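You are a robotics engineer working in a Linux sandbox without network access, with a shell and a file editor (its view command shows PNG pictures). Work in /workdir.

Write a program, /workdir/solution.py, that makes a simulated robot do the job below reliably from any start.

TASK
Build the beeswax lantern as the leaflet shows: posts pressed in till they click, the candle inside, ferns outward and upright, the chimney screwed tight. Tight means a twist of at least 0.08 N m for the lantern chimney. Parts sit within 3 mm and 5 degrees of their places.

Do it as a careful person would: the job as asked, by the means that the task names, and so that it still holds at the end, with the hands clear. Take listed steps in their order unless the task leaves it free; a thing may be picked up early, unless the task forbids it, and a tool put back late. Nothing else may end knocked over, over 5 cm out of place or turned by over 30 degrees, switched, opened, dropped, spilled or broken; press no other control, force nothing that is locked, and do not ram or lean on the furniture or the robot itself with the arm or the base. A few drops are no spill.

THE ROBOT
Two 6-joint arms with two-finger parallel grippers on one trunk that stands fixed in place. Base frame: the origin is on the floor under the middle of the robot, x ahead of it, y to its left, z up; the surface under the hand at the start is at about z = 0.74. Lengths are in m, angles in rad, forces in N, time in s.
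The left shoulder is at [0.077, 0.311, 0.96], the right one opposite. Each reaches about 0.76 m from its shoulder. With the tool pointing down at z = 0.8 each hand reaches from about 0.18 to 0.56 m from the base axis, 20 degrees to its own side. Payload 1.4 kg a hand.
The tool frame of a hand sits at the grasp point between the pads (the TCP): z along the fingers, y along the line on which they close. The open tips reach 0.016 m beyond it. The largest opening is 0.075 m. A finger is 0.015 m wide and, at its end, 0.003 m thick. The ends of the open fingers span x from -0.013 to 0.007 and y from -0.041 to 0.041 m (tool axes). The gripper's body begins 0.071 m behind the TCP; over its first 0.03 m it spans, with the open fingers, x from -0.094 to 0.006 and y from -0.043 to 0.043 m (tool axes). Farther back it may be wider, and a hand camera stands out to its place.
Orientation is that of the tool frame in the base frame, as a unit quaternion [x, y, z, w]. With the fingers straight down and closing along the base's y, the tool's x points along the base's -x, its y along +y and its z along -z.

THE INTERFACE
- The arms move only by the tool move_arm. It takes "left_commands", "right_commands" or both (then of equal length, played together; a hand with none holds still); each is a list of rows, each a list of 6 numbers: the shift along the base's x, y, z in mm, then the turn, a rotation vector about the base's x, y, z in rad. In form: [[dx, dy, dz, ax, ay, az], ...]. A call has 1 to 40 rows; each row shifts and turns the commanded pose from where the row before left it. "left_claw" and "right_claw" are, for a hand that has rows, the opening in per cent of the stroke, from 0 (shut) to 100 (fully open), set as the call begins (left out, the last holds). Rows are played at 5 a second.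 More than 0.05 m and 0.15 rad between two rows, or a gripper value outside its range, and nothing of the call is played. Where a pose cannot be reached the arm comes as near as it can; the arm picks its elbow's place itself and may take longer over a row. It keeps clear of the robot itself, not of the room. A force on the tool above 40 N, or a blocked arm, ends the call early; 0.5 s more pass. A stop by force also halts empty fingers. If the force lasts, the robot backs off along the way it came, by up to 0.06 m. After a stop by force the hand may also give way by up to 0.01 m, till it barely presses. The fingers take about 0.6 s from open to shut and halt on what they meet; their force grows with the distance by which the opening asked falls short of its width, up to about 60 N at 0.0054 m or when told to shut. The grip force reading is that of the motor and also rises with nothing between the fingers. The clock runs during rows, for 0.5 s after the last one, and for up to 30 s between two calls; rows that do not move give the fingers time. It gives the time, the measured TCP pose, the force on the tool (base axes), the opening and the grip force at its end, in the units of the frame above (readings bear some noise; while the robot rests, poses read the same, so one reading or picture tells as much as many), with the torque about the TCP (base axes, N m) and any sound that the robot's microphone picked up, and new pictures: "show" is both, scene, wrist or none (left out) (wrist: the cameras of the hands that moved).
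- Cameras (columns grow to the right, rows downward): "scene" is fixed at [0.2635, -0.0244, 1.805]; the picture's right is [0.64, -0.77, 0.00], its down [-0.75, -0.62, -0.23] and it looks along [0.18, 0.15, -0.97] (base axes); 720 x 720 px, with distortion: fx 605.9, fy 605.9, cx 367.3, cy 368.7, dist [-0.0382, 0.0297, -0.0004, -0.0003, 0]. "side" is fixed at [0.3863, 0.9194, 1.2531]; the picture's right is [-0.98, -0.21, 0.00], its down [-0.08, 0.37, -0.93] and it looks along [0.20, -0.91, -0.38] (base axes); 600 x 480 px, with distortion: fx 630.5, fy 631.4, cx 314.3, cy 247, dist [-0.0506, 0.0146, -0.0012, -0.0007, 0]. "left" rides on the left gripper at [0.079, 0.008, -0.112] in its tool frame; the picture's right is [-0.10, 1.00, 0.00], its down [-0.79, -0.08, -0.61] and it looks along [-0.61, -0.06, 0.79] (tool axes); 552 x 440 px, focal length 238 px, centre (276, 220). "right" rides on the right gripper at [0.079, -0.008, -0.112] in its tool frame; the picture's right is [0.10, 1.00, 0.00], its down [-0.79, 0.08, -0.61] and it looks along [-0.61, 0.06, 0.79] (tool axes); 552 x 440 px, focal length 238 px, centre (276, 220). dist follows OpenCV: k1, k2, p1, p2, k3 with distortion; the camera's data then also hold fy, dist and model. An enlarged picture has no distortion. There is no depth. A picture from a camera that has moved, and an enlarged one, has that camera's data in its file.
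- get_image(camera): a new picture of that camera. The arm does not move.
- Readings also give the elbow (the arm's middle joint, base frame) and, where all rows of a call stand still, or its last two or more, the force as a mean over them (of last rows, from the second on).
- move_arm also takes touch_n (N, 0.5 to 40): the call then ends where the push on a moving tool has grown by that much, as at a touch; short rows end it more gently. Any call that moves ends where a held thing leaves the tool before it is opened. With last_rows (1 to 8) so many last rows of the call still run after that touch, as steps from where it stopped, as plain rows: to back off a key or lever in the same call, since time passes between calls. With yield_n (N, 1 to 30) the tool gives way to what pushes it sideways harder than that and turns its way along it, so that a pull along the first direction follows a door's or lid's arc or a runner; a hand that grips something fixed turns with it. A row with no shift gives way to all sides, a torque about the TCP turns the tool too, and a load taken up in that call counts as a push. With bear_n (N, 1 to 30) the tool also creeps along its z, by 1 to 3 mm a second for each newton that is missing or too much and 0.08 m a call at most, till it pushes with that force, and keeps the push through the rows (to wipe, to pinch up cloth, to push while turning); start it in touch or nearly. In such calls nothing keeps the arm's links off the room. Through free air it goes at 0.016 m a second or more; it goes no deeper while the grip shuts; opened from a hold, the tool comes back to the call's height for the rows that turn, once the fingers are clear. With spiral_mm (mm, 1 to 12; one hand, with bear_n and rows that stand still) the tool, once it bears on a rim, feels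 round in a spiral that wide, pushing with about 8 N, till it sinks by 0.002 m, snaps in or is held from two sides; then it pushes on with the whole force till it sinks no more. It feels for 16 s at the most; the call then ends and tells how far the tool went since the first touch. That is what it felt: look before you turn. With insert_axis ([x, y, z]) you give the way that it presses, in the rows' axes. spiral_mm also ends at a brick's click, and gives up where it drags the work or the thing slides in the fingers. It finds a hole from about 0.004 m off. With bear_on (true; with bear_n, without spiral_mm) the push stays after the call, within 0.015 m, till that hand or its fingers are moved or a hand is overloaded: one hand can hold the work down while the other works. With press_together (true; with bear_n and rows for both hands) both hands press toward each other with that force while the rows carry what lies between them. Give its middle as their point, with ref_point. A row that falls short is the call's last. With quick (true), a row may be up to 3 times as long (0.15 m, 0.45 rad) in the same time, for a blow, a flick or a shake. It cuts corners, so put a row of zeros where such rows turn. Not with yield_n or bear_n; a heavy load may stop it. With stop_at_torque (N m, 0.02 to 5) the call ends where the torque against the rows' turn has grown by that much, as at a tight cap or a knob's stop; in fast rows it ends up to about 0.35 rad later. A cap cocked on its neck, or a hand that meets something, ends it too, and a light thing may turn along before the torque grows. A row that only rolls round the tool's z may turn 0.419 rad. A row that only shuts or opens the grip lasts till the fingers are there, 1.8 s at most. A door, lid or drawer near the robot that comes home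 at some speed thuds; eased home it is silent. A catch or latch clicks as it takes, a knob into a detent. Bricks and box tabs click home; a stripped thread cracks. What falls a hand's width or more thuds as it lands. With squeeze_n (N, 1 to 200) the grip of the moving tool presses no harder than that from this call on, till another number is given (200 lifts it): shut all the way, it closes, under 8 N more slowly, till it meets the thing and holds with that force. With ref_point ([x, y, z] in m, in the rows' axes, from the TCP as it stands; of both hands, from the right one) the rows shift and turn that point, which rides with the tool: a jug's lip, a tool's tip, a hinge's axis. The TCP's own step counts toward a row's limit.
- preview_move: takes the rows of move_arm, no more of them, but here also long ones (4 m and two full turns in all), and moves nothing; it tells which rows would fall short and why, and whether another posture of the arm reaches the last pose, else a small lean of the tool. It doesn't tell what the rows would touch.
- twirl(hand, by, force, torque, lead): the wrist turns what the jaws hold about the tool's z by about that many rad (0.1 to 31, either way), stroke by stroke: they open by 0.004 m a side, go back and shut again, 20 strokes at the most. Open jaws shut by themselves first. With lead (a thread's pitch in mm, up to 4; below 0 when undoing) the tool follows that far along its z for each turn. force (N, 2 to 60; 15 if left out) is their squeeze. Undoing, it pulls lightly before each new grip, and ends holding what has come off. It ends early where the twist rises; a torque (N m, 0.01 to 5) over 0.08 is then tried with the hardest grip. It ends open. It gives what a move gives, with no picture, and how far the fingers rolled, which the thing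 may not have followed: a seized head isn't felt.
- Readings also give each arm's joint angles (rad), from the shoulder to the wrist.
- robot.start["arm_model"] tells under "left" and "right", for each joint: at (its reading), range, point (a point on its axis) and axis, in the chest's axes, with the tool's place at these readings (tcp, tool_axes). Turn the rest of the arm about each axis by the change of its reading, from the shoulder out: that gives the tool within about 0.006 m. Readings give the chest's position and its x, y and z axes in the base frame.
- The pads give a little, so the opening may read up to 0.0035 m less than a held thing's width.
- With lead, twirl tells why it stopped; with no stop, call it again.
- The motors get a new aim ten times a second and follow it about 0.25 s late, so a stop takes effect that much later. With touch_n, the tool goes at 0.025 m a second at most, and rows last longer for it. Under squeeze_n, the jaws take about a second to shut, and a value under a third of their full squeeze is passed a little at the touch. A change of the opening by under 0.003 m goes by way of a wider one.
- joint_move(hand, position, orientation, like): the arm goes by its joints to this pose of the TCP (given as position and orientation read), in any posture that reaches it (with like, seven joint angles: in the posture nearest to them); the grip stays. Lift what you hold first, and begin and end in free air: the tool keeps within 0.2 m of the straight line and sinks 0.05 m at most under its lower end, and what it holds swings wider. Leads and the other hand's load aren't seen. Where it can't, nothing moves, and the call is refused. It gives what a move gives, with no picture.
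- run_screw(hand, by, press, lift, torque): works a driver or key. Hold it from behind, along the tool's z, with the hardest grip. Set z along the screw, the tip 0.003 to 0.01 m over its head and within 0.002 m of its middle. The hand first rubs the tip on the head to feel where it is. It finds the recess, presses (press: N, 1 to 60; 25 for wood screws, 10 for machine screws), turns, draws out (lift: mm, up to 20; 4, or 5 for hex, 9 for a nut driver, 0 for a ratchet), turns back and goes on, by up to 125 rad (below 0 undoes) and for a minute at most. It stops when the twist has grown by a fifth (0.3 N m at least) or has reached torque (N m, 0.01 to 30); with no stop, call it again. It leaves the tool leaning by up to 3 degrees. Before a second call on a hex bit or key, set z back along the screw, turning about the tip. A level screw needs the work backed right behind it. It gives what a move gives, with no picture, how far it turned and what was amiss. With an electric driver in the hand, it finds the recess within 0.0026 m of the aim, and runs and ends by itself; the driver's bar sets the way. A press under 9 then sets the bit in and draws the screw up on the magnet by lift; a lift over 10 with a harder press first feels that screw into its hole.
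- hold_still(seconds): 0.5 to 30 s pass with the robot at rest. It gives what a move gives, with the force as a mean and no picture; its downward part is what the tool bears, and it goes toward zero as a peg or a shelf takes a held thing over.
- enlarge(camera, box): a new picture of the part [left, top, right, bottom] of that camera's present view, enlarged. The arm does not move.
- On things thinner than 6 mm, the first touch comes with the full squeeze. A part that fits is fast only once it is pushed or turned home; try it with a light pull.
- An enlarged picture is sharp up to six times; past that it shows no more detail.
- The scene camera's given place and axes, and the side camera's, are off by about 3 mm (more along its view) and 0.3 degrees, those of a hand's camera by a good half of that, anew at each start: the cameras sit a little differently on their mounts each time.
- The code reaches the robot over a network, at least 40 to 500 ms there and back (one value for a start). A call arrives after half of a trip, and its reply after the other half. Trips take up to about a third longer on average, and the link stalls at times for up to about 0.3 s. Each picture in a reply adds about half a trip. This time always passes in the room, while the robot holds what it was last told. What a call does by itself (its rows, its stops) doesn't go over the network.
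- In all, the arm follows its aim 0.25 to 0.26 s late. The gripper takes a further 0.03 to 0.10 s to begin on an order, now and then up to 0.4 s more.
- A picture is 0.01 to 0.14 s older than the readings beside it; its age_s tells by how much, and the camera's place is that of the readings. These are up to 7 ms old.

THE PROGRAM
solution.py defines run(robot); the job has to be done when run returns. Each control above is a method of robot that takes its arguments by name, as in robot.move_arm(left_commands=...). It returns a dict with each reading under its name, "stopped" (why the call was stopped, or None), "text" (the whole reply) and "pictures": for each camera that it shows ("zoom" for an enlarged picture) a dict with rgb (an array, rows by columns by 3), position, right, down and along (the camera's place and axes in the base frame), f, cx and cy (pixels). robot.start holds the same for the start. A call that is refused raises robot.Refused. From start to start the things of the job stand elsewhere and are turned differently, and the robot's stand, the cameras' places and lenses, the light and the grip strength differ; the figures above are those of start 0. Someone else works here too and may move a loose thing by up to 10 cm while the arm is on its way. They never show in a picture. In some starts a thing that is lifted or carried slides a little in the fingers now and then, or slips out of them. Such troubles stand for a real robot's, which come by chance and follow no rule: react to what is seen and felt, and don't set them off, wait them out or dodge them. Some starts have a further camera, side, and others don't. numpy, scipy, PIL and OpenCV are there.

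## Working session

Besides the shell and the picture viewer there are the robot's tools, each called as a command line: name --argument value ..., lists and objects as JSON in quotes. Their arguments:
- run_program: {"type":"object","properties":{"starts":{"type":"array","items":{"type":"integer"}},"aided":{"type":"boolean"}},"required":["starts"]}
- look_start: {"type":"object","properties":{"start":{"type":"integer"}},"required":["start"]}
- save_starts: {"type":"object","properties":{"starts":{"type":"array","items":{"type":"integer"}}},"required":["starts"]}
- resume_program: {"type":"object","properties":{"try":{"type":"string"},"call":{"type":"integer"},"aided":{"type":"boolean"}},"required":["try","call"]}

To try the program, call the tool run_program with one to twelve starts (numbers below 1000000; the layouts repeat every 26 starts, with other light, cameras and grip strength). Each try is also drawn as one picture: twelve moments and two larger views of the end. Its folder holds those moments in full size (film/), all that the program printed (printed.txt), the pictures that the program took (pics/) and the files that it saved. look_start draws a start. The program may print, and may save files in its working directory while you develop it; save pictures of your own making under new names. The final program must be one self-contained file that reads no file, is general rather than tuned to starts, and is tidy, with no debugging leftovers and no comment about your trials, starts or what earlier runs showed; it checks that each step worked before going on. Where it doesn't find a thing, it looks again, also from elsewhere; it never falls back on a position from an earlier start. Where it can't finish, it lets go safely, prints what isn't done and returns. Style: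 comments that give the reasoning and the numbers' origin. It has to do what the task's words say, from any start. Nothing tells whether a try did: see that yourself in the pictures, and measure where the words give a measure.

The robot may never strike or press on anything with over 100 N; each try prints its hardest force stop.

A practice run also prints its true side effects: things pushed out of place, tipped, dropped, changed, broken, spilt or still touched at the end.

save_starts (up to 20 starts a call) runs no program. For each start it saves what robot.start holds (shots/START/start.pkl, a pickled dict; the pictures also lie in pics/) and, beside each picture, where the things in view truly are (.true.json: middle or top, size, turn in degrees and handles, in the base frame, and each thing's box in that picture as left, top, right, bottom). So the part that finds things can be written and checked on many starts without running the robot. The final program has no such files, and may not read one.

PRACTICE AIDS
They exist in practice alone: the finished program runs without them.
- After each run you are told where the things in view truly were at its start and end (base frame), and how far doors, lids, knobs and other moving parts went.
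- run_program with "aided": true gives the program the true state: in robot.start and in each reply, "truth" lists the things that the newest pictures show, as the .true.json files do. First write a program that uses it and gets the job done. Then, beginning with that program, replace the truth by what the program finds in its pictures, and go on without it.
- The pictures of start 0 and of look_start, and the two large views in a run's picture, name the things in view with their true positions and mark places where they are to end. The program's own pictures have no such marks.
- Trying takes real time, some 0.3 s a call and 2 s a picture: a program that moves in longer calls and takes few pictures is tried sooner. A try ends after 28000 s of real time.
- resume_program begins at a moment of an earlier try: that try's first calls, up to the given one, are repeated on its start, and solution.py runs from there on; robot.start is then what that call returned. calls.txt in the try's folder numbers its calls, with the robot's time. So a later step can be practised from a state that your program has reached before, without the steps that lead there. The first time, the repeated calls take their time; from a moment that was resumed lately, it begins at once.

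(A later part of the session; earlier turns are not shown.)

```bash
cd /workdir; cat src/80_job.py
```

```text
# ---------------------------------------------------------------------------
# The job
# ---------------------------------------------------------------------------
POSTS_TOP = BASE_HEIGHT - TENON + POST_TOP      # above the base's underside
CHIMNEY_HOME = POSTS_TOP + RING_TOP - 0.007     # its drum, 7 mm up, then lies on the roof's ring
THREAD = 0.004                                  # how much higher it stands before it is turned
SEATED = 0.0028                                 # the task allows 3 mm


def base_grips():
    """One fingertip stands on the floor of the candle's well, the other past the edge.

    Much tilt leaves only the tip's corner in the shallow well, which it works its way
    out of. The hand reaches as far by leaning, with the outer fingertip lower.
    """
    grips, opening = [], BASE_HALF - WELL_MOUTH + 0.014
    for tilt, lean, side, turn in itertools.product((10, 0, 17, 24, 36), (0, 8, 15), (-1, 1), turns(4)):
        tip = shift(0, side * (WELL_MOUTH - 0.006), BASE_HEIGHT - WELL_DEPTH + 0.001) @ pose(rot_x(-side * lean * DEG))
        tool = turn @ tip @ tool_at(np.zeros(3), tilt, pad=(0.002, -side * opening / 2, FINGER_TIP))
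        grips.append(Grip(tool, BASE_HALF - WELL_MOUTH + lean / 5000, opening, 0.016, 0, ((tilt - 5) / 14) ** 2 + lean / 60))
    return grips


def wall_grips():
    """On either end wall of the pane holder, 17 mm thick, with one fingertip in the empty slot behind it."""
    return [Grip(tool_at((0, end * 0.073, 0.022), tilt, heading, (-0.003, 0, 0.011)), 0.017, 0.023, 0.012, 0, tilt / 60)
            for end in (-1, 1) for tilt in (0, 15) for heading in (0, 180)]


def hook_grips(spots, tilts, middle):
    """The shut fingertips on a spot past a thing's axis (how far, how high); `middle` is that of their width in use.

    Rolled onto its side, the hand reaches 0.03 m farther. The first spots are the best.
    """
    return [Grip(turn @ tool_at((past, 0, height), tilt, pad=(0, 0, FINGER_TIP)) @ pose(rot_z(roll * DEG)) @ shift(x=-middle),
                 0, 0, 0.015, 0, tilt / 20 + rank)
            for rank, (past, height) in enumerate(spots) for tilt in tilts for roll in (-90, 90) for turn in turns(24)]


def post_grips():
    # At 13 degrees of tilt the push runs through the soft wrist joints and does not bend them.
    upright = [Grip(tool_at((0, 0, POST_TOP - 0.014), tilt), 2 * POST_HALF, 0.032, 0.044, 0.028, abs(tilt - 13) / 30)
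               for tilt in (13, 22, 0, 32, 42, -14)]
    # One that has fallen over is taken with the fingertips, aslant, so that the hand can stand it up.
    lying = [Grip(tool_at((0, 0, POST_TOP - 0.016), tilt, pad=(-0.003, 0, 0.012)), 2 * POST_HALF, 0.032, 0.034, 0.03, AWKWARD + tilt / 50)
             for tilt in (48, 56, 64)]
    return upright + lying


def candle_grips():
    near = [Grip(tool_at((0, 0, CANDLE_HEIGHT - 0.006), tilt, pad=(-0.003, 0, 0.008)), 2 * CANDLE_RADIUS, 0.058, 0.02, 0.02,
                 abs(tilt - 18) / 60) for tilt in (18, 10, 26, 34, -12, -28)]
    # Fingertips that end short of its axis may squeeze it away, so those grips come last.
    far = [Grip(tool_at((0, 0, 0.043), tilt, pad=(-0.003, 0, 0.01 + short / 1000)), 2 * CANDLE_RADIUS, 0.062, 0.018, 0.012,
                AWKWARD + tilt / 20 + short)
           for tilt, short in ((42, 0), (50, 0), (56, 0), (61, 0), (65, 0), (65, 2), (65, 4), (65, 7), (65, 10))]
    return near + far


def pane_grips():
    leans = (10, -0.006), (0, -0.012), (20, 0), (-12, -0.02), (32, 0), (-25, -0.025), (45, -0.015)
    return [Grip(tool_at((along * math.cos(heading * DEG), 0, PANE_HEIGHT - 0.016), tilt, heading), PANE_THICK, 0.02, 0.038, 0.032,
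                 abs(tilt - 10) / 50 + abs(along) * 10) for tilt, along in leans for heading in (0, 180)]


def roof_grips():
    """One finger goes into the ring, the other past the edge."""
    width = ROOF_HALF - RING_INNER
    grips = []
    for tilt, side in itertools.product((15, 5, 25, 35, 45, 51, -15), (-1, 1)):
        height = 0.002 + 0.006 * (math.cos(tilt * DEG) + abs(math.sin(tilt * DEG)))
        tool = tool_at((0, side * (RING_INNER + width / 2), height), tilt, pad=(-0.003, 0, 0.01))
        grips.append(Grip(tool, width + 0.001, width + 0.014, 0.018, 0.025, abs(tilt - 15) / 60 + (tilt > 45) / 2))
    return grips


def chimney_grips():
    near = [Grip(tool_at((0, 0, 0.017), tilt, pad=(-0.003, 0, 0.01)), 2 * CHIMNEY_RADIUS, 0.066, 0.038, 0.02, abs(tilt - 10) / 60)
            for tilt in (0, 10, 20, 30, 40, -15, -28)]
    far = [Grip(tool_at((0, 0, 0.018), tilt, pad=(-0.003, 0, 0.01)), 2 * CHIMNEY_RADIUS, 0.068, 0.024, 0.012, AWKWARD + tilt / 20)
           for tilt in (47, 53)]
    return near + far


GRIPS = {"base": base_grips(), "post": post_grips(), "candle": candle_grips(), "pane": pane_grips(),
         "roof": roof_grips(), "chimney": chimney_grips()}
# Too far for a grip, the roof is drawn by its ring, and the chimney by the far slope of its cap,
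# where the pull does not tip it. With each go the pull and the push down, in N.
HOOKS = {"roof": (hook_grips([(0.006, 0.004)], (35, 42, 48, 54), -0.007), 2.5, 1.5),
         "chimney": (hook_grips([(0.019, 0.042), (0.014, 0.043), (0.009, 0.045)], (50, 57, 63), -0.003), 1.0, 3.0)}


class Job(Handling):
    def __init__(self, robot):
        super().__init__(robot)
        # Till they are found, the things are thought of as standing under the robot, facing it.
        for kind in CUES:
            thing = Body(kind, standing(0, 0, -90 * DEG))
            thing.T, thing.doubt = settled(thing), surveyed(thing)
            self.things.append(thing)
        for kind, floor in (("post", 0.008), ("pane", 0.006)):
            holder, = self.all(kind + " holder")
            self.things += [Body(kind, shift(*np.multiply(PITCH[holder.kind], k)) @ shift(z=floor), holder) for k in (-1.5, -0.5, 0.5, 1.5)]
        self.base, = self.all("base")
        self.mounted = []
        self.homes = {}     # where things stood before they were drawn nearer

    def look_round(self):
        self.survey()
        for hand in self.hands:
            self.inspect(hand, self.base)
            self.park(hand)

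    def find_ferns(self):
        """Turns each pane's axes so that its -y points out of the fern's face; the other face is plain."""
        panes = self.all("pane")
        hand = self.nearest_hand(panes[0])
        self.inspect(hand, panes[0], facing=0.6)
        for pane in panes:
            view, T = hand.view(corners_of(pane)), pane.world()
            lens = hand.camera.world()[:3, 3]
            slant = unit(lens - T[:3, 3]) @ T[:3, 1]
            face = apply(T, list(itertools.product(np.linspace(-0.025, 0.025, 25), [np.sign(slant) * PANE_THICK / 2],
                                                   np.linspace(0.02, 0.095, 30))))
            pixels = view.project(face)[0]
            seen = view.inside(pixels) & unhidden(lens, face, self.screens(), pane)
            if seen.mean() > 0.3 and abs(slant) > 0.3:
                # The green leaves cover 4 per cent or more of such a patch.
                red = tints(view.colours(pixels[None]))[0, seen, 0]
                green = (red < np.percentile(red, 80) - 0.15).mean()
                if green > 0.04 if slant > 0 else green < 0.004:
                    pane.T = pane.T @ pose(rot_z(np.pi))

    def unmounted(self, kind):
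        """The parts of a kind that are still to be mounted; one that has left its holder comes alone."""
        parts = [part for part in self.all(kind) if part not in self.mounted]
        return [part for part in parts if part.parent not in self.all(kind + " holder")] or parts

    def find_stray(self, kind):
        """Seeks a post or pane that has left the fingers: back in its slot, in its seat, or fallen over."""
        part = self.unmounted(kind)[0]
        if part.parent:
            return
        for seat in filter(None, (part.slot, part.seat)):
            part.T, part.parent = seat.T, seat.parent
            hand = self.nearest_hand(part)
            self.park(self.other(hand))
            if self.face(hand, part, facing=0.6) and self.gauge([hand], part, seat) < 0.006:
                return
        part.attach(None)
        for view in self.overviews() if kind == "post" else ():
            if Chart(view).find_fallen(part, self.apart_from(part) + self.limbs(), self.front_edge) > FOUND + 0.1:
                with contextlib.suppress(Trouble):
                    return self.tell_ends(part)
        raise Trouble("a %s has fallen where the hands can't take it up" % kind)

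    def tell_ends(self, post):
        """Looks at a lying post from close by, and puts its pin at the end where the edges match better."""
        hand, post.doubt = self.nearest_hand(post), FALLEN
        self.inspect(hand, post, facing=0.6)
        views, options = [hand.view(), hand.view(corners_of(post))], []
        for post.T in (post.T, post.T @ pose(rot_x(np.pi), (0, 0, 2 * POST_MIDDLE))):
            options.append((-Fit(views, [post], self.screens(), {post: FALLEN}).refine().support()[0], post.T))
        post.T, post.doubt = cheapest(options)[1], FALLEN

    def vacant(self, kind, T):
        """The places that quarter turns of the base bring T to, as far as no part has taken them."""
        taken = [part.T[:2, 3] for part in self.mounted if part.kind == kind]
        return [turn @ T for turn in turns(4) if all(norm((turn @ T)[:2, 3] - p) > 0.01 for p in taken)]

    def site(self):
        """The best pose for the base, its outlines on the way there, and the small things that stand in them.

        Screwing needs the fingers straight down, which they are only within about 0.43 m
        of a shoulder. With a corner toward the hand that sets the panes, that hand turns
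        by 45 degrees for each of them.
        """
        setter, poster = (self.nearest_hand(self.all(kind)[0]).name for kind in ("pane holder", "post holder"))
        small = [thing for thing in self.things if thing.kind in ("candle", "chimney", "roof")]
        fixed = Obstacles(self.apart_from(self.base, *small), table=False)
        each = [Obstacles([thing], table=False) for thing in small]
        skin, options = self.base.shape.skin(0.02), []
        xs = np.arange(max(0.29, self.front_edge + 0.09), 0.45, 0.015)
        for x, y, skew in itertools.product(xs, np.arange(-0.21, 0.22, 0.015), (-12, 0, 12)):
            turn = wrap(bearing(setter, (x, y)) + (45 + skew) * DEG - yaw_of(self.base.T), np.pi / 2)
            cost = (((norm(shoulder(setter)[:2] - (x, y)) - 0.35) / 0.04) ** 2 + (skew / 20) ** 2
                    + max(0, (norm(shoulder(poster)[:2] - (x, y)) - 0.42) / 0.08) ** 2)
            options.append((cost, standing(x, y, yaw_of(self.base.T) + turn)))
        best = (np.inf,)
        for cost, T in sorted(options, key=lambda option: option[0]):
            if cost > best[0]:
                break
            way = [between(self.base.T, T, part) for part in np.linspace(0.2, 1, 9)]
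            swept = np.vstack([apply(P, skin) for P in way])
            # The drag strays by up to 0.015 m; round the site the fingers need 0.03 m.
            room = [min(o.distances(swept).min() - 0.015, o.clearance(T, skin) - 0.03) for o in [fixed] + each]
            in_way = [thing for thing, spare in zip(small, room[1:]) if spare < 0]
            best = cheapest([best, (cost + (min(room[0], 0) / 0.004) ** 2 + 2 * len(in_way), T, way, in_way)])
        return best[1:]

    def bring_base(self):
        """Draws the base to where both hands can work on it; it is too heavy to lift."""
        for _ in range(8):
            goal, way, in_way = self.site()
            distance, angle = gap(self.base.T, goal)
            if distance < 0.025 and angle < 10 * DEG and not in_way:
                return
            if in_way:
                self.set_aside(in_way[0], GRIPS[in_way[0].kind], [Body("base", T) for T in way])
            else:
                self.drag(self.base, GRIPS["base"], goal, force=9.0, down=2.0)
        raise Trouble("the base does not come to its site")

    def mount(self, part, seats, mouth, tolerance, forces, clear=0.028):
        """Carries a part to a seat and presses it home with growing force; a post has to click."""
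        hand, seat = self.fetch(part, GRIPS[part.kind], seats, mouth + clear)
        part.seat = seat
        self.insert(hand, seat, mouth, tolerance, clear)
        for newtons in forces:
            if not hand.clicked:
                self.press(hand, seat, newtons)
        if part.kind == "post" and not hand.clicked:
            # The click may have gone unheard; a post that has not taken comes out at this pull.
            self.press(hand, seat, -5)
        # A pane that is nearly down its long grooves slides the rest of the way by itself.
        if not hand.clicked and self.above(hand, seat) > max(0.003, mouth / 15):
            raise Trouble("the %s does not go home" % part.kind)
        self.let_go(hand, hand.grip)
        if not self.is_home(hand, part, seat):
            part.attach(None)
            part.doubt = NUDGED
            raise Trouble("the %s is not in its place" % part.kind)
        self.mounted.append(part)

    def is_home(self, hand, part, seat):
        """Whether a part just let go is in its seat; where the nearest views leave doubt, the other hand has a look."""
        part.T, part.parent = seat.T, seat.parent
        if self.gauge([eye for eye in (self.lookout, hand) if eye], part, seat) < SEATED or hand.clicked:
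            return True
        self.park(hand)
        self.inspect(self.other(hand), self.base)
        return self.gauge([self.other(hand)], part, seat) < SEATED

    def mount_post(self):
        self.find_stray("post")
        if not self.mounted:
            self.bring_base()       # someone may have moved it since
        post = self.unmounted("post")[0]
        near = shoulder(self.nearest_hand(post).name)
        # The farthest socket comes first, so that no post stands between the hand and its work.
        socket = max(self.vacant("post", shift(SOCKET_AT, SOCKET_AT, BASE_HEIGHT - TENON)),
                     key=lambda T: norm((self.base.T @ T)[:3, 3] - near))
        seats = [Seat(socket @ turn, self.base) for turn in turns(4)]
        self.mount(post, seats, TENON, (0.0006, 0.0006, 0.0015, 0.012, 0.012, 0.02), (4, 7, 10, 14, 18))

    def mount_candle(self):
        seats = [Seat(turn @ shift(z=BASE_HEIGHT - WELL_DEPTH), self.base) for turn in turns(8)]
        self.mount(self.all("candle")[0], seats, WELL_DEPTH, (0.0006, 0.0006, 0.0015, 0.015, 0.015, 0.05), (3,), clear=0.08)

    def pairing(self):
        """The best pairing of panes and sides, the nearest pane first, each with the cost of its way."""
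        panes, sides = self.unmounted("pane"), [Seat(T, self.base) for T in self.vacant("pane", shift(0, -SOCKET_AT, BASE_HEIGHT))]
        costs = np.array([[self.choose(pane, GRIPS["pane"], [side], PANE_HEIGHT + 0.03)[0] for side in sides] for pane in panes])
        order = min(itertools.permutations(range(len(sides)), len(panes)),
                    key=lambda order: np.square(np.minimum(costs[range(len(panes)), order], 99)).sum())
        return [(row[k], pane, sides[k]) for row, pane, k in zip(costs, panes, order)]

    def slide_rack(self, goal):
        rack, = self.all("pane holder")
        self.drag(rack, wall_grips(), goal, force=1.5, down=0.5)

    def bring_rack(self):
        """Draws the pane holder nearer and turns its end to the hand, as little as brings all panes within reach."""
        rack, = self.all("pane holder")
        start, name, options = rack.T, self.nearest_hand(rack).name, []
        for x, y, share in itertools.product(np.arange(0, -0.17, -0.02), np.arange(-0.16, 0.17, 0.04), (0, 0.5, 1)):
            place = start[:2, 3] + (x, y)
            turn = share * wrap(bearing(name, place) - yaw_of(start) - np.pi / 2, np.pi)
            # The hand takes a pane with its wrist in the pane's plane; that is easy only up to here.
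            if norm(place - shoulder(name)[:2]) < 0.47 and place[0] > self.front_edge + 0.11:
                options.append((10 * math.hypot(x, y) + abs(turn), standing(*place, yaw_of(start) + turn)))
        goal = self.best_goal(rack, wall_grips(), options, lambda: max(pair[0] for pair in self.pairing()))
        self.homes.setdefault(rack, start)
        self.slide_rack(goal)

    def return_rack(self):
        rack, = self.all("pane holder")
        home = self.homes.get(rack, rack.T)
        for _ in range(4):
            if max(np.divide(gap(rack.T, home), (0.025, 15 * DEG))) < 1:
                return
            self.slide_rack(home)
        raise Trouble("the pane holder does not go back to its place")

    def mount_pane(self):
        self.find_stray("pane")
        cost, pane, side = self.pairing()[0]
        if cost > AWKWARD:
            self.bring_rack()
            cost, pane, side = self.pairing()[0]
        self.mount(pane, [side], POSTS_TOP - BASE_HEIGHT, (0.0006, 0.0004, 0.0012, 0.025, 0.014, 0.006), (3,))

    def bring_roof(self, roof, effort):
        """Draws the roof nearer. If it lies on its rest, that comes along, and must end within 0.05 m of its place."""
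        drawn = gap(self.homes.setdefault(roof, roof.T), roof.T)[0]
        if corners_of(roof)[:, 2].max() < TABLE + RING_TOP + 0.008:
            self.draw_nearer(roof, (0.035, 0.05, 0.07, 0.1, 0.13), effort)
        elif drawn < 0.018:
            self.draw_nearer(roof, (0.03 - drawn,), towed=self.all("roof rest"))
            self.survey()

    def mount_roof(self):
        seats = [Seat(turn @ shift(z=POSTS_TOP), self.base) for turn in turns(4)]
        roof, = self.all("roof")

        def effort():
            """A place that is still out of reach is no worse than another draw."""
            return min(self.choose(roof, GRIPS["roof"], seats, 0.04)[0], 5 * AWKWARD)

        if roof.parent is None:
            hand = self.nearest_hand(roof)
            self.park(self.other(hand))
            self.inspect(hand, roof)        # how it leans on its rest shows only from close by
            for _ in range(3):
                if effort() > AWKWARD:
                    self.bring_roof(roof, effort)
        self.mount(roof, seats, PIN_TOP - POST_TOP, (0.0008, 0.0008, 0.0012, 0.015, 0.015, 0.01), (3, 6))

    def mount_chimney(self):
        seats = [Seat(turn @ shift(z=CHIMNEY_HOME + THREAD), self.base) for turn in turns(12)]
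        self.mount(self.all("chimney")[0], seats, 0.003, (0.0006, 0.0006, 0.0012, 0.012, 0.012, 0.05), (2,))

    def screw(self):
        """Turns the chimney clockwise, stroke by stroke, till it is tight."""
        chimney, = self.all("chimney")
        hand, grip = self.nearest_hand(self.base), GRIPS["chimney"][0]
        ahead = bearing(hand.name, self.base.T[:3, 3])

        def grasp(angle):
            return standing(*self.base.T[:2, 3], ahead + angle, chimney.world()[2, 3]) @ grip.tool

        chimney.T = inverse(self.base.T) @ grasp(0) @ inverse(grip.tool)
        self.reach_for(hand, chimney, grip)
        angle, tight = 0.0, False
        for _ in range(12):
            hand.follow([hand.joints_for(grasp(a))[0] for a in np.linspace(angle, 0.9, 14)])
            hand.steer(hand, grasp(0.9), (0.0007, 0.0007, 0.001, 0.01, 0.01, 0.05))
            # With this squeeze the pads slip at about 0.4 N m, before the lantern turns on the table.
            self.pinch(hand, chimney, grip, squeeze=10)
            angle, twist = 0.9, 0.0
            while angle > -0.9 and not tight:
                step = 0.2 if twist < 0.11 else 0.03
                hand.follow([hand.yielding(hand.joints_for(grasp(a))[0], DOWN * 1.5, hand.T[:3, 3])
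                             for a in np.linspace(angle, angle - step, 4)[1:]])
                angle, twist = angle - step, hand.reply[hand.name + "_torque"][2]
                # The joints' friction adds up to 0.1 N m to the reading.
                tight = twist > 0.27
            self.let_go(hand, grip, rise=tight)
            if tight:
                break
        if not (tight and self.is_home(hand, chimney, Seat(shift(z=CHIMNEY_HOME), self.base))):
            raise Trouble("the chimney is not tight")

    def attempt(self, step):
        """Does a step; after any trouble it draws back, looks at the whole table and tries anew."""
        for failures in range(6):
            self.berth = BERTH + 0.01 * failures
            try:
                if failures:
                    for hand in self.hands:
                        self.withdraw(hand)
                    self.survey()
                for hand in self.hands:
                    if hand.held and failures == 2:
                        self.put_down(hand)     # a new grip may do better
                return step()
            except Trouble as trouble:
                last = trouble
        raise last

    def steps(self):
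        return ([self.look_round, self.find_ferns, self.bring_base] + [self.mount_post] * 4 + [self.mount_candle] + [self.mount_pane] * 4
                + [self.return_rack, self.mount_roof, self.mount_chimney, self.screw])

    def clear_hands(self):
        """Sets down what a hand still holds and takes both hands away."""
        for hand in self.hands:
            with contextlib.suppress(Trouble):
                self.withdraw(hand)
                if hand.held:
                    self.put_down(hand)
        for hand in self.hands:
            with contextlib.suppress(Trouble):
                self.park(hand)
                if hand.held:
                    self.lower(hand, Seat(standing(*hand.held.world()[:2, 3], yaw_of(hand.held.world())), None), 0, 0.006)
                    self.let_go(hand, hand.grip)


def run(robot):
    job = Job(robot)
    steps = job.steps()
    try:
        while steps:
            job.attempt(steps[0])
            steps.pop(0)
        print("The lantern is built.")
    except Trouble as trouble:
        print("Not done:", ", ".join(step.__name__.replace("_", " ") for step in steps), "-", trouble)
    job.clear_hands()
```

```bash
cd /workdir; cat src/70_work.py | head -420
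```

```text
# ---------------------------------------------------------------------------
# Handling things
# ---------------------------------------------------------------------------
# How well a pose is known, as standard deviations of shifts (m) and turns (rad).
RESTING = (0.001, 0.001, 0.0002, 0.002, 0.002, 0.01)        # a thing on the table, seen before
NUDGED = (0.012, 0.012, 0.0005, 0.004, 0.004, 0.1)          # one that may have been pushed
IN_SLOT = {"post": (0.0007, 0.0007, 0.0003, 0.015, 0.015, 0.015),       # a part in its holder,
           "pane": (0.0015, 0.0005, 0.0003, 0.04, 0.003, 0.008)}        # where it has room to lean
SLOT_DEPTH = {"post": 0.012, "pane": 0.02}
IN_HAND = (0.003, 0.001, 0.005, 0.003, 0.035, 0.003)        # a gripped part (tool axes), which may slide along the pads
GRASP_TOLERANCE = (0.0012, 0.0008, 0.0015, 0.02, 0.02, 0.02)
FOUND = 0.4         # the share of a thing's edges that a picture must show; a true match has 0.6 to 0.95
AWKWARD = 2.0       # a way to carry a thing that costs more than this is avoided; see `Bench.strain`
RUBBING = 0.053     # the mean radius of a dragged thing's underside
ARM_SPRING = 150    # N a metre, sideways: the wrist's 10 N m a radian at a lever of 0.25 m
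BERTH = 0.03        # the robot halts an arm about this far from the other one
DOWN = -UPRIGHT


def up(T, height):
    return shift(z=height) @ T


def corners_of(body):
    signs = np.array(list(itertools.product((-1, 1), repeat=3)))
    return np.vstack([apply(body.world() @ B, half * signs) for B, half in body.shape.bounds])


def turns(count):
    return [pose(rot_z(2 * np.pi * k / count)) for k in range(count)]


def cheapest(options):
    """Of tuples that begin with a cost, the one with the least."""
    return min(options, key=lambda option: option[0], default=(np.inf,))


def between_pads(part, across=IN_HAND[1]):
    """The spread of a held part's pose. The pads lay its y along the tool's; only the thin roof can droop between them."""
    spread = np.array([IN_HAND[0], across, *IN_HAND[2:]])
    if part.kind == "roof":
        spread[3:] = IN_HAND[4]
    else:
        y = part.T[:3, 1] * np.sign(part.T[1, 1])
        part.T = pose(rotation(np.cross(y, (0, 1, 0)))) @ part.T
    back = part.T[:3, :3].T
    carry = np.block([[back, back @ np.cross(np.eye(3), part.T[:3, 3]).T], [np.zeros((3, 3)), back]])
    return carry @ np.diag(spread ** 2) @ carry.T


def tool_at(point, tilt, heading=0.0, pad=(0, 0, 0)):
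    """The tool's pose that brings `pad` (tool axes) to a point; angles in degrees."""
    R = tool_axes(heading * DEG, tilt * DEG)
    return pose(R, point - R @ pad)


class Grip:
    """A way to hold a part: the tool's pose in the part's axes, and what goes with it.

    `dip` is how far the hand comes straight down onto the grip, `rise` how far it
    then lifts, and `cost` how much less this grip is liked than the best one.
    """

    def __init__(self, tool, width, opening, dip, rise, cost=0.0):
        self.tool, self.width, self.opening = tool, width, opening
        self.dip, self.rise, self.cost = dip, rise, cost
        self.release = min(opening, width + 0.009)


class Seat(Frame):
    """Where a part may go; `cost` tells how much less it is liked than the best place."""

    def __init__(self, T, parent, cost=0.0):
        super().__init__(T, parent)
        self.cost = cost


class Bench:
    """The two hands and the things on the table; seeing them, and moving among them."""

    def __init__(self, robot):
        self.robot = robot
        self.hands = [Hand(robot, name) for name in SIDE]
        self.things = [Body("trunk", np.eye(4))]
        self.front_edge = None
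        self.lookout = None
        self.berth = BERTH

    def other(self, hand):
        return self.hands[hand is self.hands[0]]

    def nearest_hand(self, thing):
        return min(self.hands, key=lambda hand: norm(shoulder(hand.name) - thing.world()[:3, 3]))

    def all(self, kind):
        return [thing for thing in self.things if thing.kind == kind]

    def family(self, body):
        """A body with all that rides on it."""
        return [thing for thing in self.things if body in thing.lineage()]

    def apart_from(self, *frames):
        return [thing for thing in self.things if not set(frames) & set(thing.lineage())]

    def limbs(self):
        return self.hands + [arm_body(hand) for hand in self.hands]

    def screens(self):
        return self.things + self.limbs()

    def skin(self, hand, opening=0.0):
        """Points all over a hand, opened at least so wide, and over what it holds, which may sag (tool axes)."""
        held = [apply(hand.held.T @ shift(z=-sag), hand.held.shape.skin()) for sag in (0, 0.006) if hand.held]
        return np.vstack([gripper_skin(max(hand.opening, opening))] + held)

    def park(self, hand, swing=40):
        """Off to its side, where the arm hides nothing from the scene camera."""
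        s, self.lookout = SIDE[hand.name], None
        T = shift(*shoulder(hand.name)) @ pose(rot_z(s * swing * DEG)) @ pose(tool_axes(0, 10 * DEG), (0.25, 0, 0.06))
        if gap(hand.T, T)[0] > 0.04:
            self.travel(hand, T)

    def travel(self, hand, T, claw=None):
        """Through free air to a true pose."""
        if Obstacles(self.apart_from(hand)).clearance(hand.T, self.skin(hand)) < 0.004:
            self.withdraw(hand)
        other, skin, ends = self.other(hand), self.skin(hand, claw or 0), (hand.q, hand.joints_near(T))
        # The robot halts an arm well short of the other, so that one gets as wide a berth as the way's ends allow.
        arm = [other, arm_body(other)]
        berth = min(map(Route(hand, Obstacles(arm, table=False), skin).clearance, ends)) - 0.015
        route = Route(hand, Obstacles(self.apart_from(hand) + arm, berth=max(berth, 0)), skin)
        corners = route.find(*ends)
        if corners is None:
            raise Trouble("no free way for the %s hand" % hand.name)
        # The arm trails its command by a quarter second, so it goes slowly where it is near things.
        path, last, pace = [], hand.q, 0.03
        for q in route.steps(corners, 0.012):
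            if abs((q - last) * Route.PACE).max() > pace:
                path.append(q)
                last, pace = q, np.interp(route.clearance(q), (0.015, 0.05), (0.03, 0.1))
        if not hand.follow(path + corners[-1:], claw=claw):
            raise Trouble("the %s hand was stopped on its way" % hand.name)
        # A row that falls a little short goes untold, but shifts the command.
        hand.regain_command()

    def withdraw(self, hand):
        """Straight up, till the hand and what it holds are clear of all else."""
        obstacles, skin, height = Obstacles(self.apart_from(hand)), self.skin(hand), 0.0
        while (height < 0.16 and obstacles.clearance(up(hand.T, height), skin) < 0.025
               and hand.ease(*hand.joints_for(up(hand.T, height + 0.01))) > -0.1):
            height += 0.01
        if height:
            hand.glide(up(hand.T, height), step=0.004)

    def strain(self, hand, T, heights, skin, obstacles, spare=0.0):
        """How awkward it is to be at these heights above T, the last of them 0; infinite if it can't be done."""
        ease, room = 1.0, apply(T, PALM_SKIN)[:, 2].min() - TABLE - spare
        for height in heights:
            q, reach = hand.joints_for(up(T, height))
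            ease = min(ease, hand.ease(q, reach))
            if ease < 0.025:
                return np.inf
        for height in reversed(heights):
            points = apply(up(T, height), skin)
            room = min(room, min(obstacles.distances(points).min(), arm_clearance(hand.name, q, obstacles, points)) - spare)
            if room < 0.001:
                return np.inf
        return np.interp(ease, (0.025, 0.1, 0.2, 0.3), (2.5, 0.45, 0.1, 0)) + max(0, 1 - room / 0.012) ** 2 + 0.05 * q[5] ** 2

    def vantage(self, eye, T, points, owner, screens, facing=0.0):
        """Takes an empty hand to where its camera sees the points round T; False if there is no such place.

        `facing` is the cosine that the line of sight should have with T's y axis.
        """
        target, options = T[:3, 3], []
        for heading, tilt, distance, aside in itertools.product(range(-105, 106, 15), (20, 35, 50, 65),
                                                                (0.13, 0.19, 0.26), (0, -0.45, 0.45)):
            # Beyond the fingertips, a little toward the camera's side, the view is free.
            spot = (0.015, aside * (distance + 0.11), distance)
            place = tool_at(target, tilt, bearing(eye.name, target) / DEG + heading, spot)
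            lens = (place @ eye.camera.T)[:3, 3]
            slant = max(0, facing - abs(unit(lens - target) @ T[:3, 1]))
            options.append((4 * distance + 0.4 * abs(aside) + 6 * slant ** 2, place, lens))
        obstacles, skin = Obstacles(screens, berth=self.berth), gripper_skin(FULL_OPENING)
        options.sort(key=lambda option: option[0])
        for _ in range(4):
            best = (np.inf,)
            for cost, place, lens in options:
                if cost < best[0]:
                    cost += self.strain(eye, place, (0,), skin, obstacles, spare=0.025)
                if cost < best[0]:
                    best = cheapest([best, (cost + 3 * (1 - unhidden(lens, points, screens, owner).mean()), place)])
            if len(best) == 1:
                break
            try:
                self.travel(eye, best[1], claw=FULL_OPENING)
                return True
            except Trouble:
                options = [option for option in options if gap(option[1], best[1])[0] > 0.08]
        self.park(eye)
        return False

    def overviews(self):
        """Views of the table, each from elsewhere or with the arms elsewhere."""
        cameras = [name for name in ("scene", "side") if name in self.robot.start["pictures"]]
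        for swing in (40, -15):
            for hand in self.hands:
                self.park(hand, swing)
            for name in cameras:
                picture = self.robot.get_image(camera=name)["pictures"][name]
                yield View(picture, Frame(camera_pose(picture)))
        for hand, swing in itertools.product(self.hands, (-30, 20)):
            if not hand.held:
                turn = pose(rot_z(SIDE[hand.name] * swing * DEG), shoulder(hand.name))
                self.travel(hand, turn @ pose(tool_axes(0, 5 * DEG), (0.25, 0, 0.1)), claw=FULL_OPENING)
                yield hand.view()
                self.park(hand)

    def survey(self):
        """Checks that each loose thing is in its place, and seeks those that are not."""
        sought = [thing for thing in self.things if thing.parent is None and thing.kind in CUES]
        for view in self.overviews():
            chart = Chart(view)
            if self.front_edge is None:
                self.front_edge = chart.front_edge()
            if not self.all("leaflet"):
                self.things += [Body("leaflet", T) for T in [chart.leaflet()] if T is not None]
            for search in (False, True):
                for thing in list(sought):
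                    family, others, before = self.family(thing), self.apart_from(*sought) + self.limbs(), thing.T
                    if search:
                        score = chart.find(thing, family, others)
                    else:
                        score = chart.match(thing, family, self.screens(), before, surveyed(thing), 12)[0] - 0.15
                    # The grain of the table top matches the rest's few thin bars more easily, and
                    # what was not there twice may have been a false match: these need a better one.
                    score -= 0.18 * (thing.kind == "roof rest" or thing.missed > 1)
                    distance, angle = gap(before, thing.T)
                    # What a hand's camera has measured from close by is finer than this view.
                    if score < FOUND or distance < 0.008 and angle < 0.1:
                        thing.T = before
                    if score >= FOUND:
                        thing.doubt = surveyed(thing)
                        sought.remove(thing)
            # The roof may hide its rest altogether, and an empty holder is of no more use.
            sought_parts = [thing for thing in sought if thing.kind in GRIPS or len(self.family(thing)) > 1]
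            if not sought_parts:
                return
        sought_parts[0].missed = 0
        raise Trouble("the %s is nowhere to be seen" % sought_parts[0].kind)

    def look(self, hand, thing):
        """Measures how the hand stands to a thing, and corrects both."""
        root = thing.lineage()[-1]
        views = [hand.view(), hand.view(corners_of(thing))]
        loose = {part: IN_SLOT[part.kind] for part in self.family(root) if part is not root and root.kind in PITCH}
        best = (np.inf,)
        for doubt, frame in ((root.doubt, hand), (root.doubt, root), (NUDGED, root)):
            fit = Fit(views, self.family(root), self.screens(), {hand: hand.spread(), root: doubt, **loose}).locate(frame)
            for part in loose:
                if fit.support([part])[0] < 0.6 and fit.support([part])[1] > 20:
                    fit.locate(part)
            share = min(fit.support([thing])[0], fit.support()[0])
            if -share < best[0] - 0.08:
                best = (-share, fit, [frame.T for frame in fit.frames])
            fit.undo()
            if share > 0.7:
                break
        _, fit, poses = best
        root.missed = root.missed + 1 if -best[0] < FOUND else 0
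        if root.missed:
            raise Trouble("the %s is not where it was" % thing.kind)
        for frame, T in zip(fit.frames, poses):
            frame.T = T
        hand.learn(fit)
        root.doubt = fit.doubt(root) + np.diag(np.square(RESTING))

    def face(self, hand, thing, facing=0.0):
        """Takes an empty hand to where it sees a thing; False if there is no such place."""
        other, points = self.other(hand), apply(thing.world(), thing.shape.points[::3])
        T = pose(thing.world()[:3, :3], corners_of(thing).mean(0))
        return self.vantage(hand, T, points, thing, self.things + [other, arm_body(other)], facing)

    def inspect(self, hand, thing, facing=0.0):
        if not self.face(hand, thing, facing):
            raise Trouble("there is no place from which to see the %s" % thing.kind)
        self.look(hand, thing)


class Handling(Bench):
    """Taking, carrying, dragging and inserting."""

    def choose(self, thing, grips, seats, height):
        """The easiest way to carry a thing to a seat, which it enters from `height` above.

        Returns its cost, the hand, the grip, the turn of the thing's axes (one
        that its symmetry allows) to which the grip refers, and the seat.
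        """
        obstacles = Obstacles(self.apart_from(thing), table=False)
        symmetry, best = turns(SYMMETRY[thing.kind]), (np.inf,)
        held = thing.parent in self.hands
        for hand, grip in [(thing.parent, thing.parent.grip)] if held else itertools.product(self.hands, grips):
            if grip.cost >= best[0]:
                continue
            skin, heights = gripper_skin(grip.opening), (max(grip.dip, grip.rise), 0)
            pick = (0.0, np.eye(4)) if held else cheapest(
                (self.strain(hand, thing.world() @ turn @ grip.tool, heights, skin, obstacles), turn) for turn in symmetry)
            if pick[0] + grip.cost < best[0]:
                skin = gripper_skin(grip.release)
                place = cheapest((self.strain(hand, seat.world() @ grip.tool, (height, 0), skin, obstacles) + seat.cost, seat)
                                 for seat in seats)
                best = cheapest([best, (pick[0] + place[0] + grip.cost, hand, grip, pick[1], place[-1])])
        return best

    def reach_for(self, hand, thing, grip):
        """Brings the open fingers round a thing, looking from afar and from close by."""
        def grasp(height, aside=0.0):
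            return up(thing.world() @ grip.tool @ shift(y=aside), height)

        self.park(self.other(hand))
        self.travel(hand, grasp(grip.dip + 0.01) @ shift(z=-0.03), claw=grip.opening)
        self.look(hand, thing)
        hand.glide(grasp(grip.dip))
        self.look(hand, thing)
        # The camera's mount is 1.5 mm in doubt; a fingertip that has to enter a slot may land beside it.
        for aside in np.array([0, 0, 0.8, -0.8, 0, 1.6, -1.6, 2.4, -2.4]) / 1000:
            hand.steer(hand, grasp(grip.dip, aside), GRASP_TOLERANCE, tries=6)
            hand.glide(grasp(0, aside), step=0.004)
            if hand.T[2, 3] < grasp(0.006)[2, 3]:
                hand.steer(hand, grasp(0, aside), GRASP_TOLERANCE, tries=4)
                return
            hand.glide(grasp(grip.dip, aside))
        raise Trouble("the fingers do not get round the %s" % thing.kind)

    def pinch(self, hand, thing, grip, squeeze=200):
        hand.wait(6, claw=0.0, squeeze_n=squeeze)
        # The pads give by up to 3.5 mm.
        if not max(EMPTY, grip.width - 0.0045) < hand.opening < grip.width + 0.004:
            self.let_go(hand, grip)
            raise Trouble("the fingers missed the %s" % thing.kind)

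    def take(self, hand, thing, grip):
        self.reach_for(hand, thing, grip)
        self.pinch(hand, thing, grip)
        if thing.parent and thing.parent.kind in PITCH:
            thing.slot = Seat(thing.T, thing.parent)
        hand.hold(thing, grip)
        # The fingers bring it to their middle.
        thing.T = shift(y=-(thing.T @ grip.tool)[1, 3]) @ thing.T
        lifted = up(hand.T, grip.rise)
        hand.glide(lifted, step=0.004)
        # The soft arm falls short under the load, and makes that up by aiming higher.
        short = lifted[2, 3] - hand.T[2, 3]
        if short > 0.004:
            hand.glide(up(lifted, short), step=0.004)

    def let_go(self, hand, grip, rise=True):
        """Takes the strain off, opens and rises."""
        hand.play([hand.q] * 2)
        hand.release()
        hand.wait(3, claw=grip.release)
        if rise:
            hand.glide(up(hand.T, grip.dip + 0.004), step=0.005)

    def free_spots(self, thing, keep_clear=()):
        """Places on the table where a thing may wait, within easy reach of a hand."""
        obstacles = Obstacles(self.apart_from(thing, *self.all("trunk")) + list(keep_clear), table=False)
        radius, here = abs(thing.shape.points[:, :2]).max(), thing.world()[:3, 3]
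        grid = np.array(list(itertools.product(np.arange(max(self.front_edge + radius + 0.03, 0.26), 0.65, 0.02),
                                               np.arange(-0.44, 0.45, 0.02), [TABLE + 0.01])))
        room = obstacles.distances(grid, 0.2) - radius * 1.2
        spots = []
        for name in SIDE:
            costs = (((norm(grid - shoulder(name), axis=1) - 0.5) / 0.1) ** 2 + norm(grid - here, axis=1)
                     + np.maximum(0, 1 - room / 0.06) ** 2 * 2 + np.where(room < 0.02, np.inf, 0))
            for _ in range(8):
                k = costs.argmin()
                spots += [Seat(standing(*grid[k, :2], bearing(name, grid[k]) + turn), None, costs[k]) for turn in (0, -0.5, 0.5)]
                costs[norm(grid - grid[k], axis=1) < 0.05] = np.inf
        return spots

    def set_aside(self, thing, grips, keep_clear=()):
        """Carries a thing to a free spot from which it is easy to take."""
        for draws in range(4):
            cost, *plan = self.choose(thing, grips, self.free_spots(thing, keep_clear), 0.03)
            if cost < np.inf:
                break
            if thing.parent or thing.kind not in HOOKS or draws == 3:
                raise Trouble("the %s is out of reach" % thing.kind)
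            self.draw_nearer(thing, (0.04,))
        hand, grip, turn, spot = plan
        if not hand.held:
            thing.T = thing.T @ turn
            self.take(hand, thing, grip)
        self.travel(hand, up(spot.T, 0.03) @ inverse(thing.T))
        # The soft arm takes up the 6 mm by which it aims too low.
        self.lower(hand, spot, 0.004, 0.004)
        self.lower(hand, spot, -0.006)
        self.let_go(hand, grip)
        thing.T, thing.doubt = standing(*thing.T[:2, 3], yaw_of(thing.T)), surveyed(thing)

    def put_down(self, hand):
        """Returns what a hand holds to the slot that it came from, or sets it aside."""
        part = hand.held
        if part.slot is None:
            return self.set_aside(part, [hand.grip])
        self.insert(hand, part.slot, SLOT_DEPTH[part.kind], (0.0008, 0.0006, 0.0015, 0.02, 0.02, 0.015), 0.028)
        self.let_go(hand, hand.grip)
        part.T, part.parent = part.slot.T, part.slot.parent

    def fetch(self, thing, grips, seats, height):
        """Takes a thing so that it can go to one of the seats; one that is too far for that is first brought nearer."""
        cost, *plan = self.choose(thing, grips, seats, height)
        if cost > AWKWARD and thing.kind in CUES:
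            self.set_aside(thing, grips)
            cost, *plan = self.choose(thing, grips, seats, height)
        if cost == np.inf:
            raise Trouble("the %s can't be brought to its place" % thing.kind)
        hand, grip, turn, seat = plan
        if not hand.held:
```

```bash
cd /workdir; cat src/70_work.py | tail -n +421; cat pics.py; cat traced.py; cat seg.sh; ls runs/044_start490/pics | tail -40
```

```text
            thing.T = thing.T @ turn
            self.take(hand, thing, grip)
        return hand, seat

    def hold_for(self, thing, grips, goal):
        """The easiest hold by which an empty hand can slide a thing to a pose: its cost, the hand and the grip."""
        obstacles = Obstacles([other for other in self.things if other is not thing], table=False)
        best = (np.inf,)
        for hand, grip in itertools.product(self.hands, grips):
            cost, skin = np.inf if hand.held else grip.cost, gripper_skin(grip.width)
            for part in (0, 1, 0.5):
                if cost < best[0]:
                    cost += self.strain(hand, between(thing.T, goal, part) @ grip.tool, (grip.dip, 0), skin, obstacles)
            best = cheapest([best, (cost, hand, grip)])
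        return best

    def best_goal(self, thing, grips, goals, effort, towed=()):
        """Of poses, each with a cost, the best to slide a thing to; `effort` tells how hard it is to go on from there."""
        skin, start, options, best = thing.shape.skin(0.02), thing.T, [], (np.inf,)
        obstacles = Obstacles(self.apart_from(thing, *towed), table=False)
        obstacles.halves[:, 2] += 0.05      # only the outlines count
        for cost, T in goals:
            room = min(obstacles.clearance(between(start, T, part), skin) for part in (0.2, 0.4, 0.6, 0.8, 1))
            if room > -0.01:
                options.append((cost + (max(0, 0.022 - room) / 0.006) ** 2, T))
        for cost, T in sorted(options, key=lambda option: option[0]):
            if cost < best[0]:
                cost += self.hold_for(thing, grips, T)[0] / 3
            if cost < best[0]:
                thing.T = T
                best = cheapest([best, (cost + effort(), T)])
                thing.T = start
        if len(best) == 1:
            raise Trouble("the %s is out of reach" % thing.kind)
        return best[1]

    def draw_nearer(self, thing, ways, effort=lambda: 0.0, towed=()):
        """Hooks a thing and draws it by one of these distances toward the hand, as straight as there is room."""
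        hooks, force, down = HOOKS[thing.kind]
        ahead = bearing(self.nearest_hand(thing).name, thing.T[:3, 3])
        goals = [(way * 10 + abs(aside), shift(*rot_z(ahead + aside) @ (-way, 0, 0)) @ thing.T)
                 for way in ways for aside in np.linspace(-1.3, 1.3, 27)]
        self.drag(thing, hooks, self.best_goal(thing, hooks, goals, effort, towed), force, down)

    def drag(self, thing, grips, goal, force, down):
        """Slides a thing over the table toward a pose, against about `force` N of friction.

        The fingertips press it `down` and pinch it; a grip of no width is a hook.
        Where no one hold serves all the way, it goes a part of it.
        """
        for goal in [between(thing.T, goal, part) for part in (1, 0.6, 0.3)]:
            cost, *plan = self.hold_for(thing, grips, goal)
            if cost < np.inf:
                break
        else:
            raise Trouble("the %s can't be drawn nearer" % thing.kind)
        hand, grip = plan
        self.reach_for(hand, thing, grip)
        hand.play([hand.yielding(hand.q, DOWN * down, hand.T[:3, 3])] * 2)
        if grip.width:
            self.pinch(hand, thing, grip)
        start, level, loaded, most = thing.T, hand.T[2, 3], False, force + 2.5
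        hand.hold(thing, grip)

        def left_to(T):
            """The shift and the turn to a pose; the turn as an arc at the friction's mean radius."""
            now = thing.world()
            return np.append(T[:2, 3] - now[:2, 3], RUBBING * wrap(yaw_of(T) - yaw_of(now)))

        # It goes in legs of 0.05 m. What one falls short by tells how much more force the next needs.
        for _ in range(math.ceil(norm(left_to(goal)) / 0.05) + 3):
            now, way = thing.world(), left_to(goal)
            # Fingers that work their way up and off the thing need a new hold.
            if norm(way[:2]) < 0.008 and abs(way[2]) < RUBBING * 5 * DEG or hand.T[2, 3] > level + 0.002:
                break
            way *= min(1, 0.05 / norm(way))
            count, path = max(3, math.ceil(max(norm(way[:2]) / 0.005, abs(way[2]) / 0.002))), []
            for k in range(0 if loaded else -3, count + 1):
                gone, push = way * max(k, 0) / count, unit(way) * force * min(1, (k + 4) / 4)
                T = pose(rot_z(yaw_of(now) - yaw_of(start) + gone[2] / RUBBING) @ start[:3, :3], (*now[:2, 3] + gone[:2], start[2, 3]))
                path.append(hand.yielding(hand.joints_for(T @ inverse(thing.T))[0], (push[0], push[1], -down), T[:3, 3],
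                                          UPRIGHT * RUBBING * push[2]))
            # An arm that trails its command by over 0.11 m counts as blocked, and is let slack.
            loaded = hand.play(path + path[-1:])
            if "out of reach" in hand.reply["text"]:
                break
            force = np.clip(force + left_to(T) @ unit(way) * ARM_SPRING, 0.5, most) if loaded else force * 0.95
        self.let_go(hand, grip)
        thing.T = pose(rot_z(yaw_of(thing.T) - yaw_of(start)) @ start[:3, :3], (*thing.T[:2, 3], start[2, 3]))
        thing.doubt = NUDGED
        self.withdraw(hand)
        self.look(hand, thing)

    def sight(self, hand, seat, mouth):
        """Measures the held part in the hand, and the hand over the seat."""
        part, root = hand.held, seat.lineage()[-1]
        half = abs(part.shape.points[:, :2]).max(0) + 0.008
        region = apply(seat.world(), [(*(half * corner), mouth + z) for corner in CORNERS for z in (-0.012, 0.025)])
        eyes = [eye for eye in (self.lookout, hand) if eye]
        views = {eye: [eye.view(), eye.view(region, 140)] for eye in eyes}
        everything, spread = sum(views.values(), []), between_pads(part)
        joint = Fit(everything, self.family(root) + [part], self.screens(),
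                    {part: spread, root: root.doubt, **{eye: eye.spread() for eye in eyes}})
        for eye in eyes:
            fit = Fit(views[eye], self.family(root), self.screens(), {eye: eye.spread(), root: root.doubt}).locate(eye)
            if fit.support()[0] < FOUND:
                joint.undo()
                raise Trouble("the %s is not where it was" % root.kind)
        for tries, wider in ((30, 1), (90, 9)):
            fit = Fit(views[hand], [part], self.screens(), {part: spread * wider}).locate(part, tries)
            if self.lookout:
                # The hand's own camera has fixed it across the pads; the lookout sees it along them.
                fit = Fit(everything, [part], self.screens(), {part: between_pads(part, 0.0002) * wider}).locate(part, tries)
            if fit.support()[0] > FOUND + 0.1:
                break
        if fit.support()[0] < FOUND:
            joint.undo()
            raise Trouble("the %s has moved in the fingers" % part.kind)
        joint.refine((0.001, 0.0007))
        for eye in eyes:
            eye.learn(joint)
        root.doubt = RESTING

    def insert(self, hand, seat, mouth, tolerance, clear):
        """Brings the held part over its seat, whose mouth is `mouth` up, and pecks till it sinks in.

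        The joints land up to a millimetre off at random, so the first pecks all aim
        at the measured place; later ones feel round it.
        """
        part, entrance = hand.held, up(seat.world(), mouth)
        self.travel(hand, up(entrance, clear) @ inverse(part.T))
        lowered = Body("hand", seat.world() @ inverse(part.T), shape=hand.shape)
        screens = self.apart_from(part) + [hand, arm_body(hand), lowered, arm_body(hand, hand.joints_for(lowered.T)[0])]
        eye, foot = self.other(hand), part.shape.points[part.shape.points[:, 2] < 0.02][::2]
        self.lookout = eye if self.vantage(eye, entrance, apply(up(entrance, 0.005), foot), None, screens, 0.75) else None
        self.sight(hand, seat, mouth)
        self.lower(hand, seat, mouth + 0.012, 0.006)
        around = [(0, 0)] * 4 + [(2, 0), (-2, 0), (0, 1.5), (0, -1.5), (0, 0), (0, 0), (3.5, 0), (-3.5, 0), (0, 2.5), (0, -2.5)]
        rim = 0.0
        for attempt, offset in enumerate(around):
            def aim(z):
                return up(seat.world(), mouth + z) @ shift(*np.multiply(offset, tolerance[:2]))

            if attempt % 2 == 0 or abs(rim) > 0.0018:
                hand.steer(part, aim(0.005 + max(rim, 0)), np.multiply(tolerance, 2), tries=4)
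                self.sight(hand, seat, mouth)
            hand.steer(part, aim(0.002), tolerance, tries=6)
            hand.steer(part, aim(-0.005), tolerance, tries=1)
            rim = self.above(hand, seat) - mouth
            if hand.clicked or rim < -min(0.0025, mouth / 2) and self.sink(hand, seat):
                return
        raise Trouble("the %s does not go in" % part.kind)

    def sink(self, hand, seat):
        """Lowers a part that has entered in growing steps, as long as it follows; else lifts it back."""
        entered, step = self.above(hand, seat), 0.006
        while self.above(hand, seat) > 0.004:
            aim = max(0.001, self.above(hand, seat) - step)
            self.lower(hand, seat, aim, 0.003)
            if not hand.clicked and (self.above(hand, seat) > aim + 0.003 or lean_of(hand.held.world()) > 0.05):
                self.lower(hand, seat, entered + 0.008, 0.004)
                return False
            step = min(0.022, step * 1.6)
        return True

    def above(self, hand, seat):
        """How high the held part is above its seat."""
        return (inverse(seat.world()) @ hand.held.world())[2, 3]

    def lower(self, hand, seat, height, step=0.002):
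        hand.glide(up(seat.world(), height) @ inverse(hand.held.T), step=step)

    def press(self, hand, seat, newtons):
        """Presses the held part down on its seat, or pulls at it if `newtons` is below 0."""
        q = hand.joints_for(up(seat.world(), self.above(hand, seat)) @ inverse(hand.held.T))[0]
        hand.play([hand.yielding(q, DOWN * newtons, hand.T[:3, 3])] * 3)

    def gauge(self, eyes, part, seat):
        """How high a part stands above its seat, as these hands' cameras see it; infinite if it isn't there."""
        root = seat.lineage()[-1]
        views = [view for eye in eyes for view in (eye.view(), eye.view(corners_of(part)))]
        free = {root: RESTING, part: (0.0005, 0.0005, 0.003, 0.01, 0.01, 0.01), **{eye: eye.spread() for eye in eyes}}
        fit = Fit(views, self.family(root), self.screens(), free).locate(part)
        # The level edges have to be there too: an empty groove's upright ones look like a pane's.
        if min(fit.support([part])[0], fit.support([part], level=True)[0] + 0.1) < FOUND:
            fit.undo()
            return np.inf
        return (inverse(seat.T) @ part.T)[2, 3]
import sys,glob,cv2
from lib import sheet
run=sys.argv[1]; ims=[]
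for n in sys.argv[2:]:
    f=glob.glob('runs/%s/pics/%03d_*.png'%(run,int(n)))[0]; im=cv2.imread(f); im=cv2.resize(im,(440,int(440*im.shape[0]/im.shape[1]))); cv2.putText(im,f.split('/')[-1],(5,20),0,.6,(0,0,255),2); ims.append(im)
sheet(ims,'v/a.jpg',3)
import sys; sys.path.insert(0,'/workdir')
from aid import *
OPT['draw']=False
trace()
def run(robot): devrun(robot)
#!/bin/bash
# seg.sh RUN PATTERN BEFORE [nth] [width] [after]: the lines before the nth match
n=$(grep -nE "$2" runs/$1/out.txt | sed -n "${4:-1}p" | cut -d: -f1)
sed -n "$((n>$3?n-$3:1)),$((n+${6:-0}))p" runs/$1/out.txt | sed 's/^ *//; s/  */ /g; s/\[ /[/g; s/lag \[[^]]*\] //' | cut -c1-${5:-150}
590_scene.json
590_scene.png
593_right.json
593_right.png
594_zoom.json
594_zoom.png
596_right.json
596_right.png
597_zoom.json
597_zoom.png
611_scene.json
611_scene.png
614_right.json
614_right.png
615_zoom.json
615_zoom.png
617_right.json
617_right.png
618_zoom.json
618_zoom.png
632_scene.json
632_scene.png
635_right.json
635_right.png
636_zoom.json
636_zoom.png
638_right.json
638_right.png
639_zoom.json
639_zoom.png
653_scene.json
653_scene.png
656_right.json
656_right.png
657_zoom.json
657_zoom.png
659_right.json
659_right.png
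660_zoom.json
660_zoom.png
```

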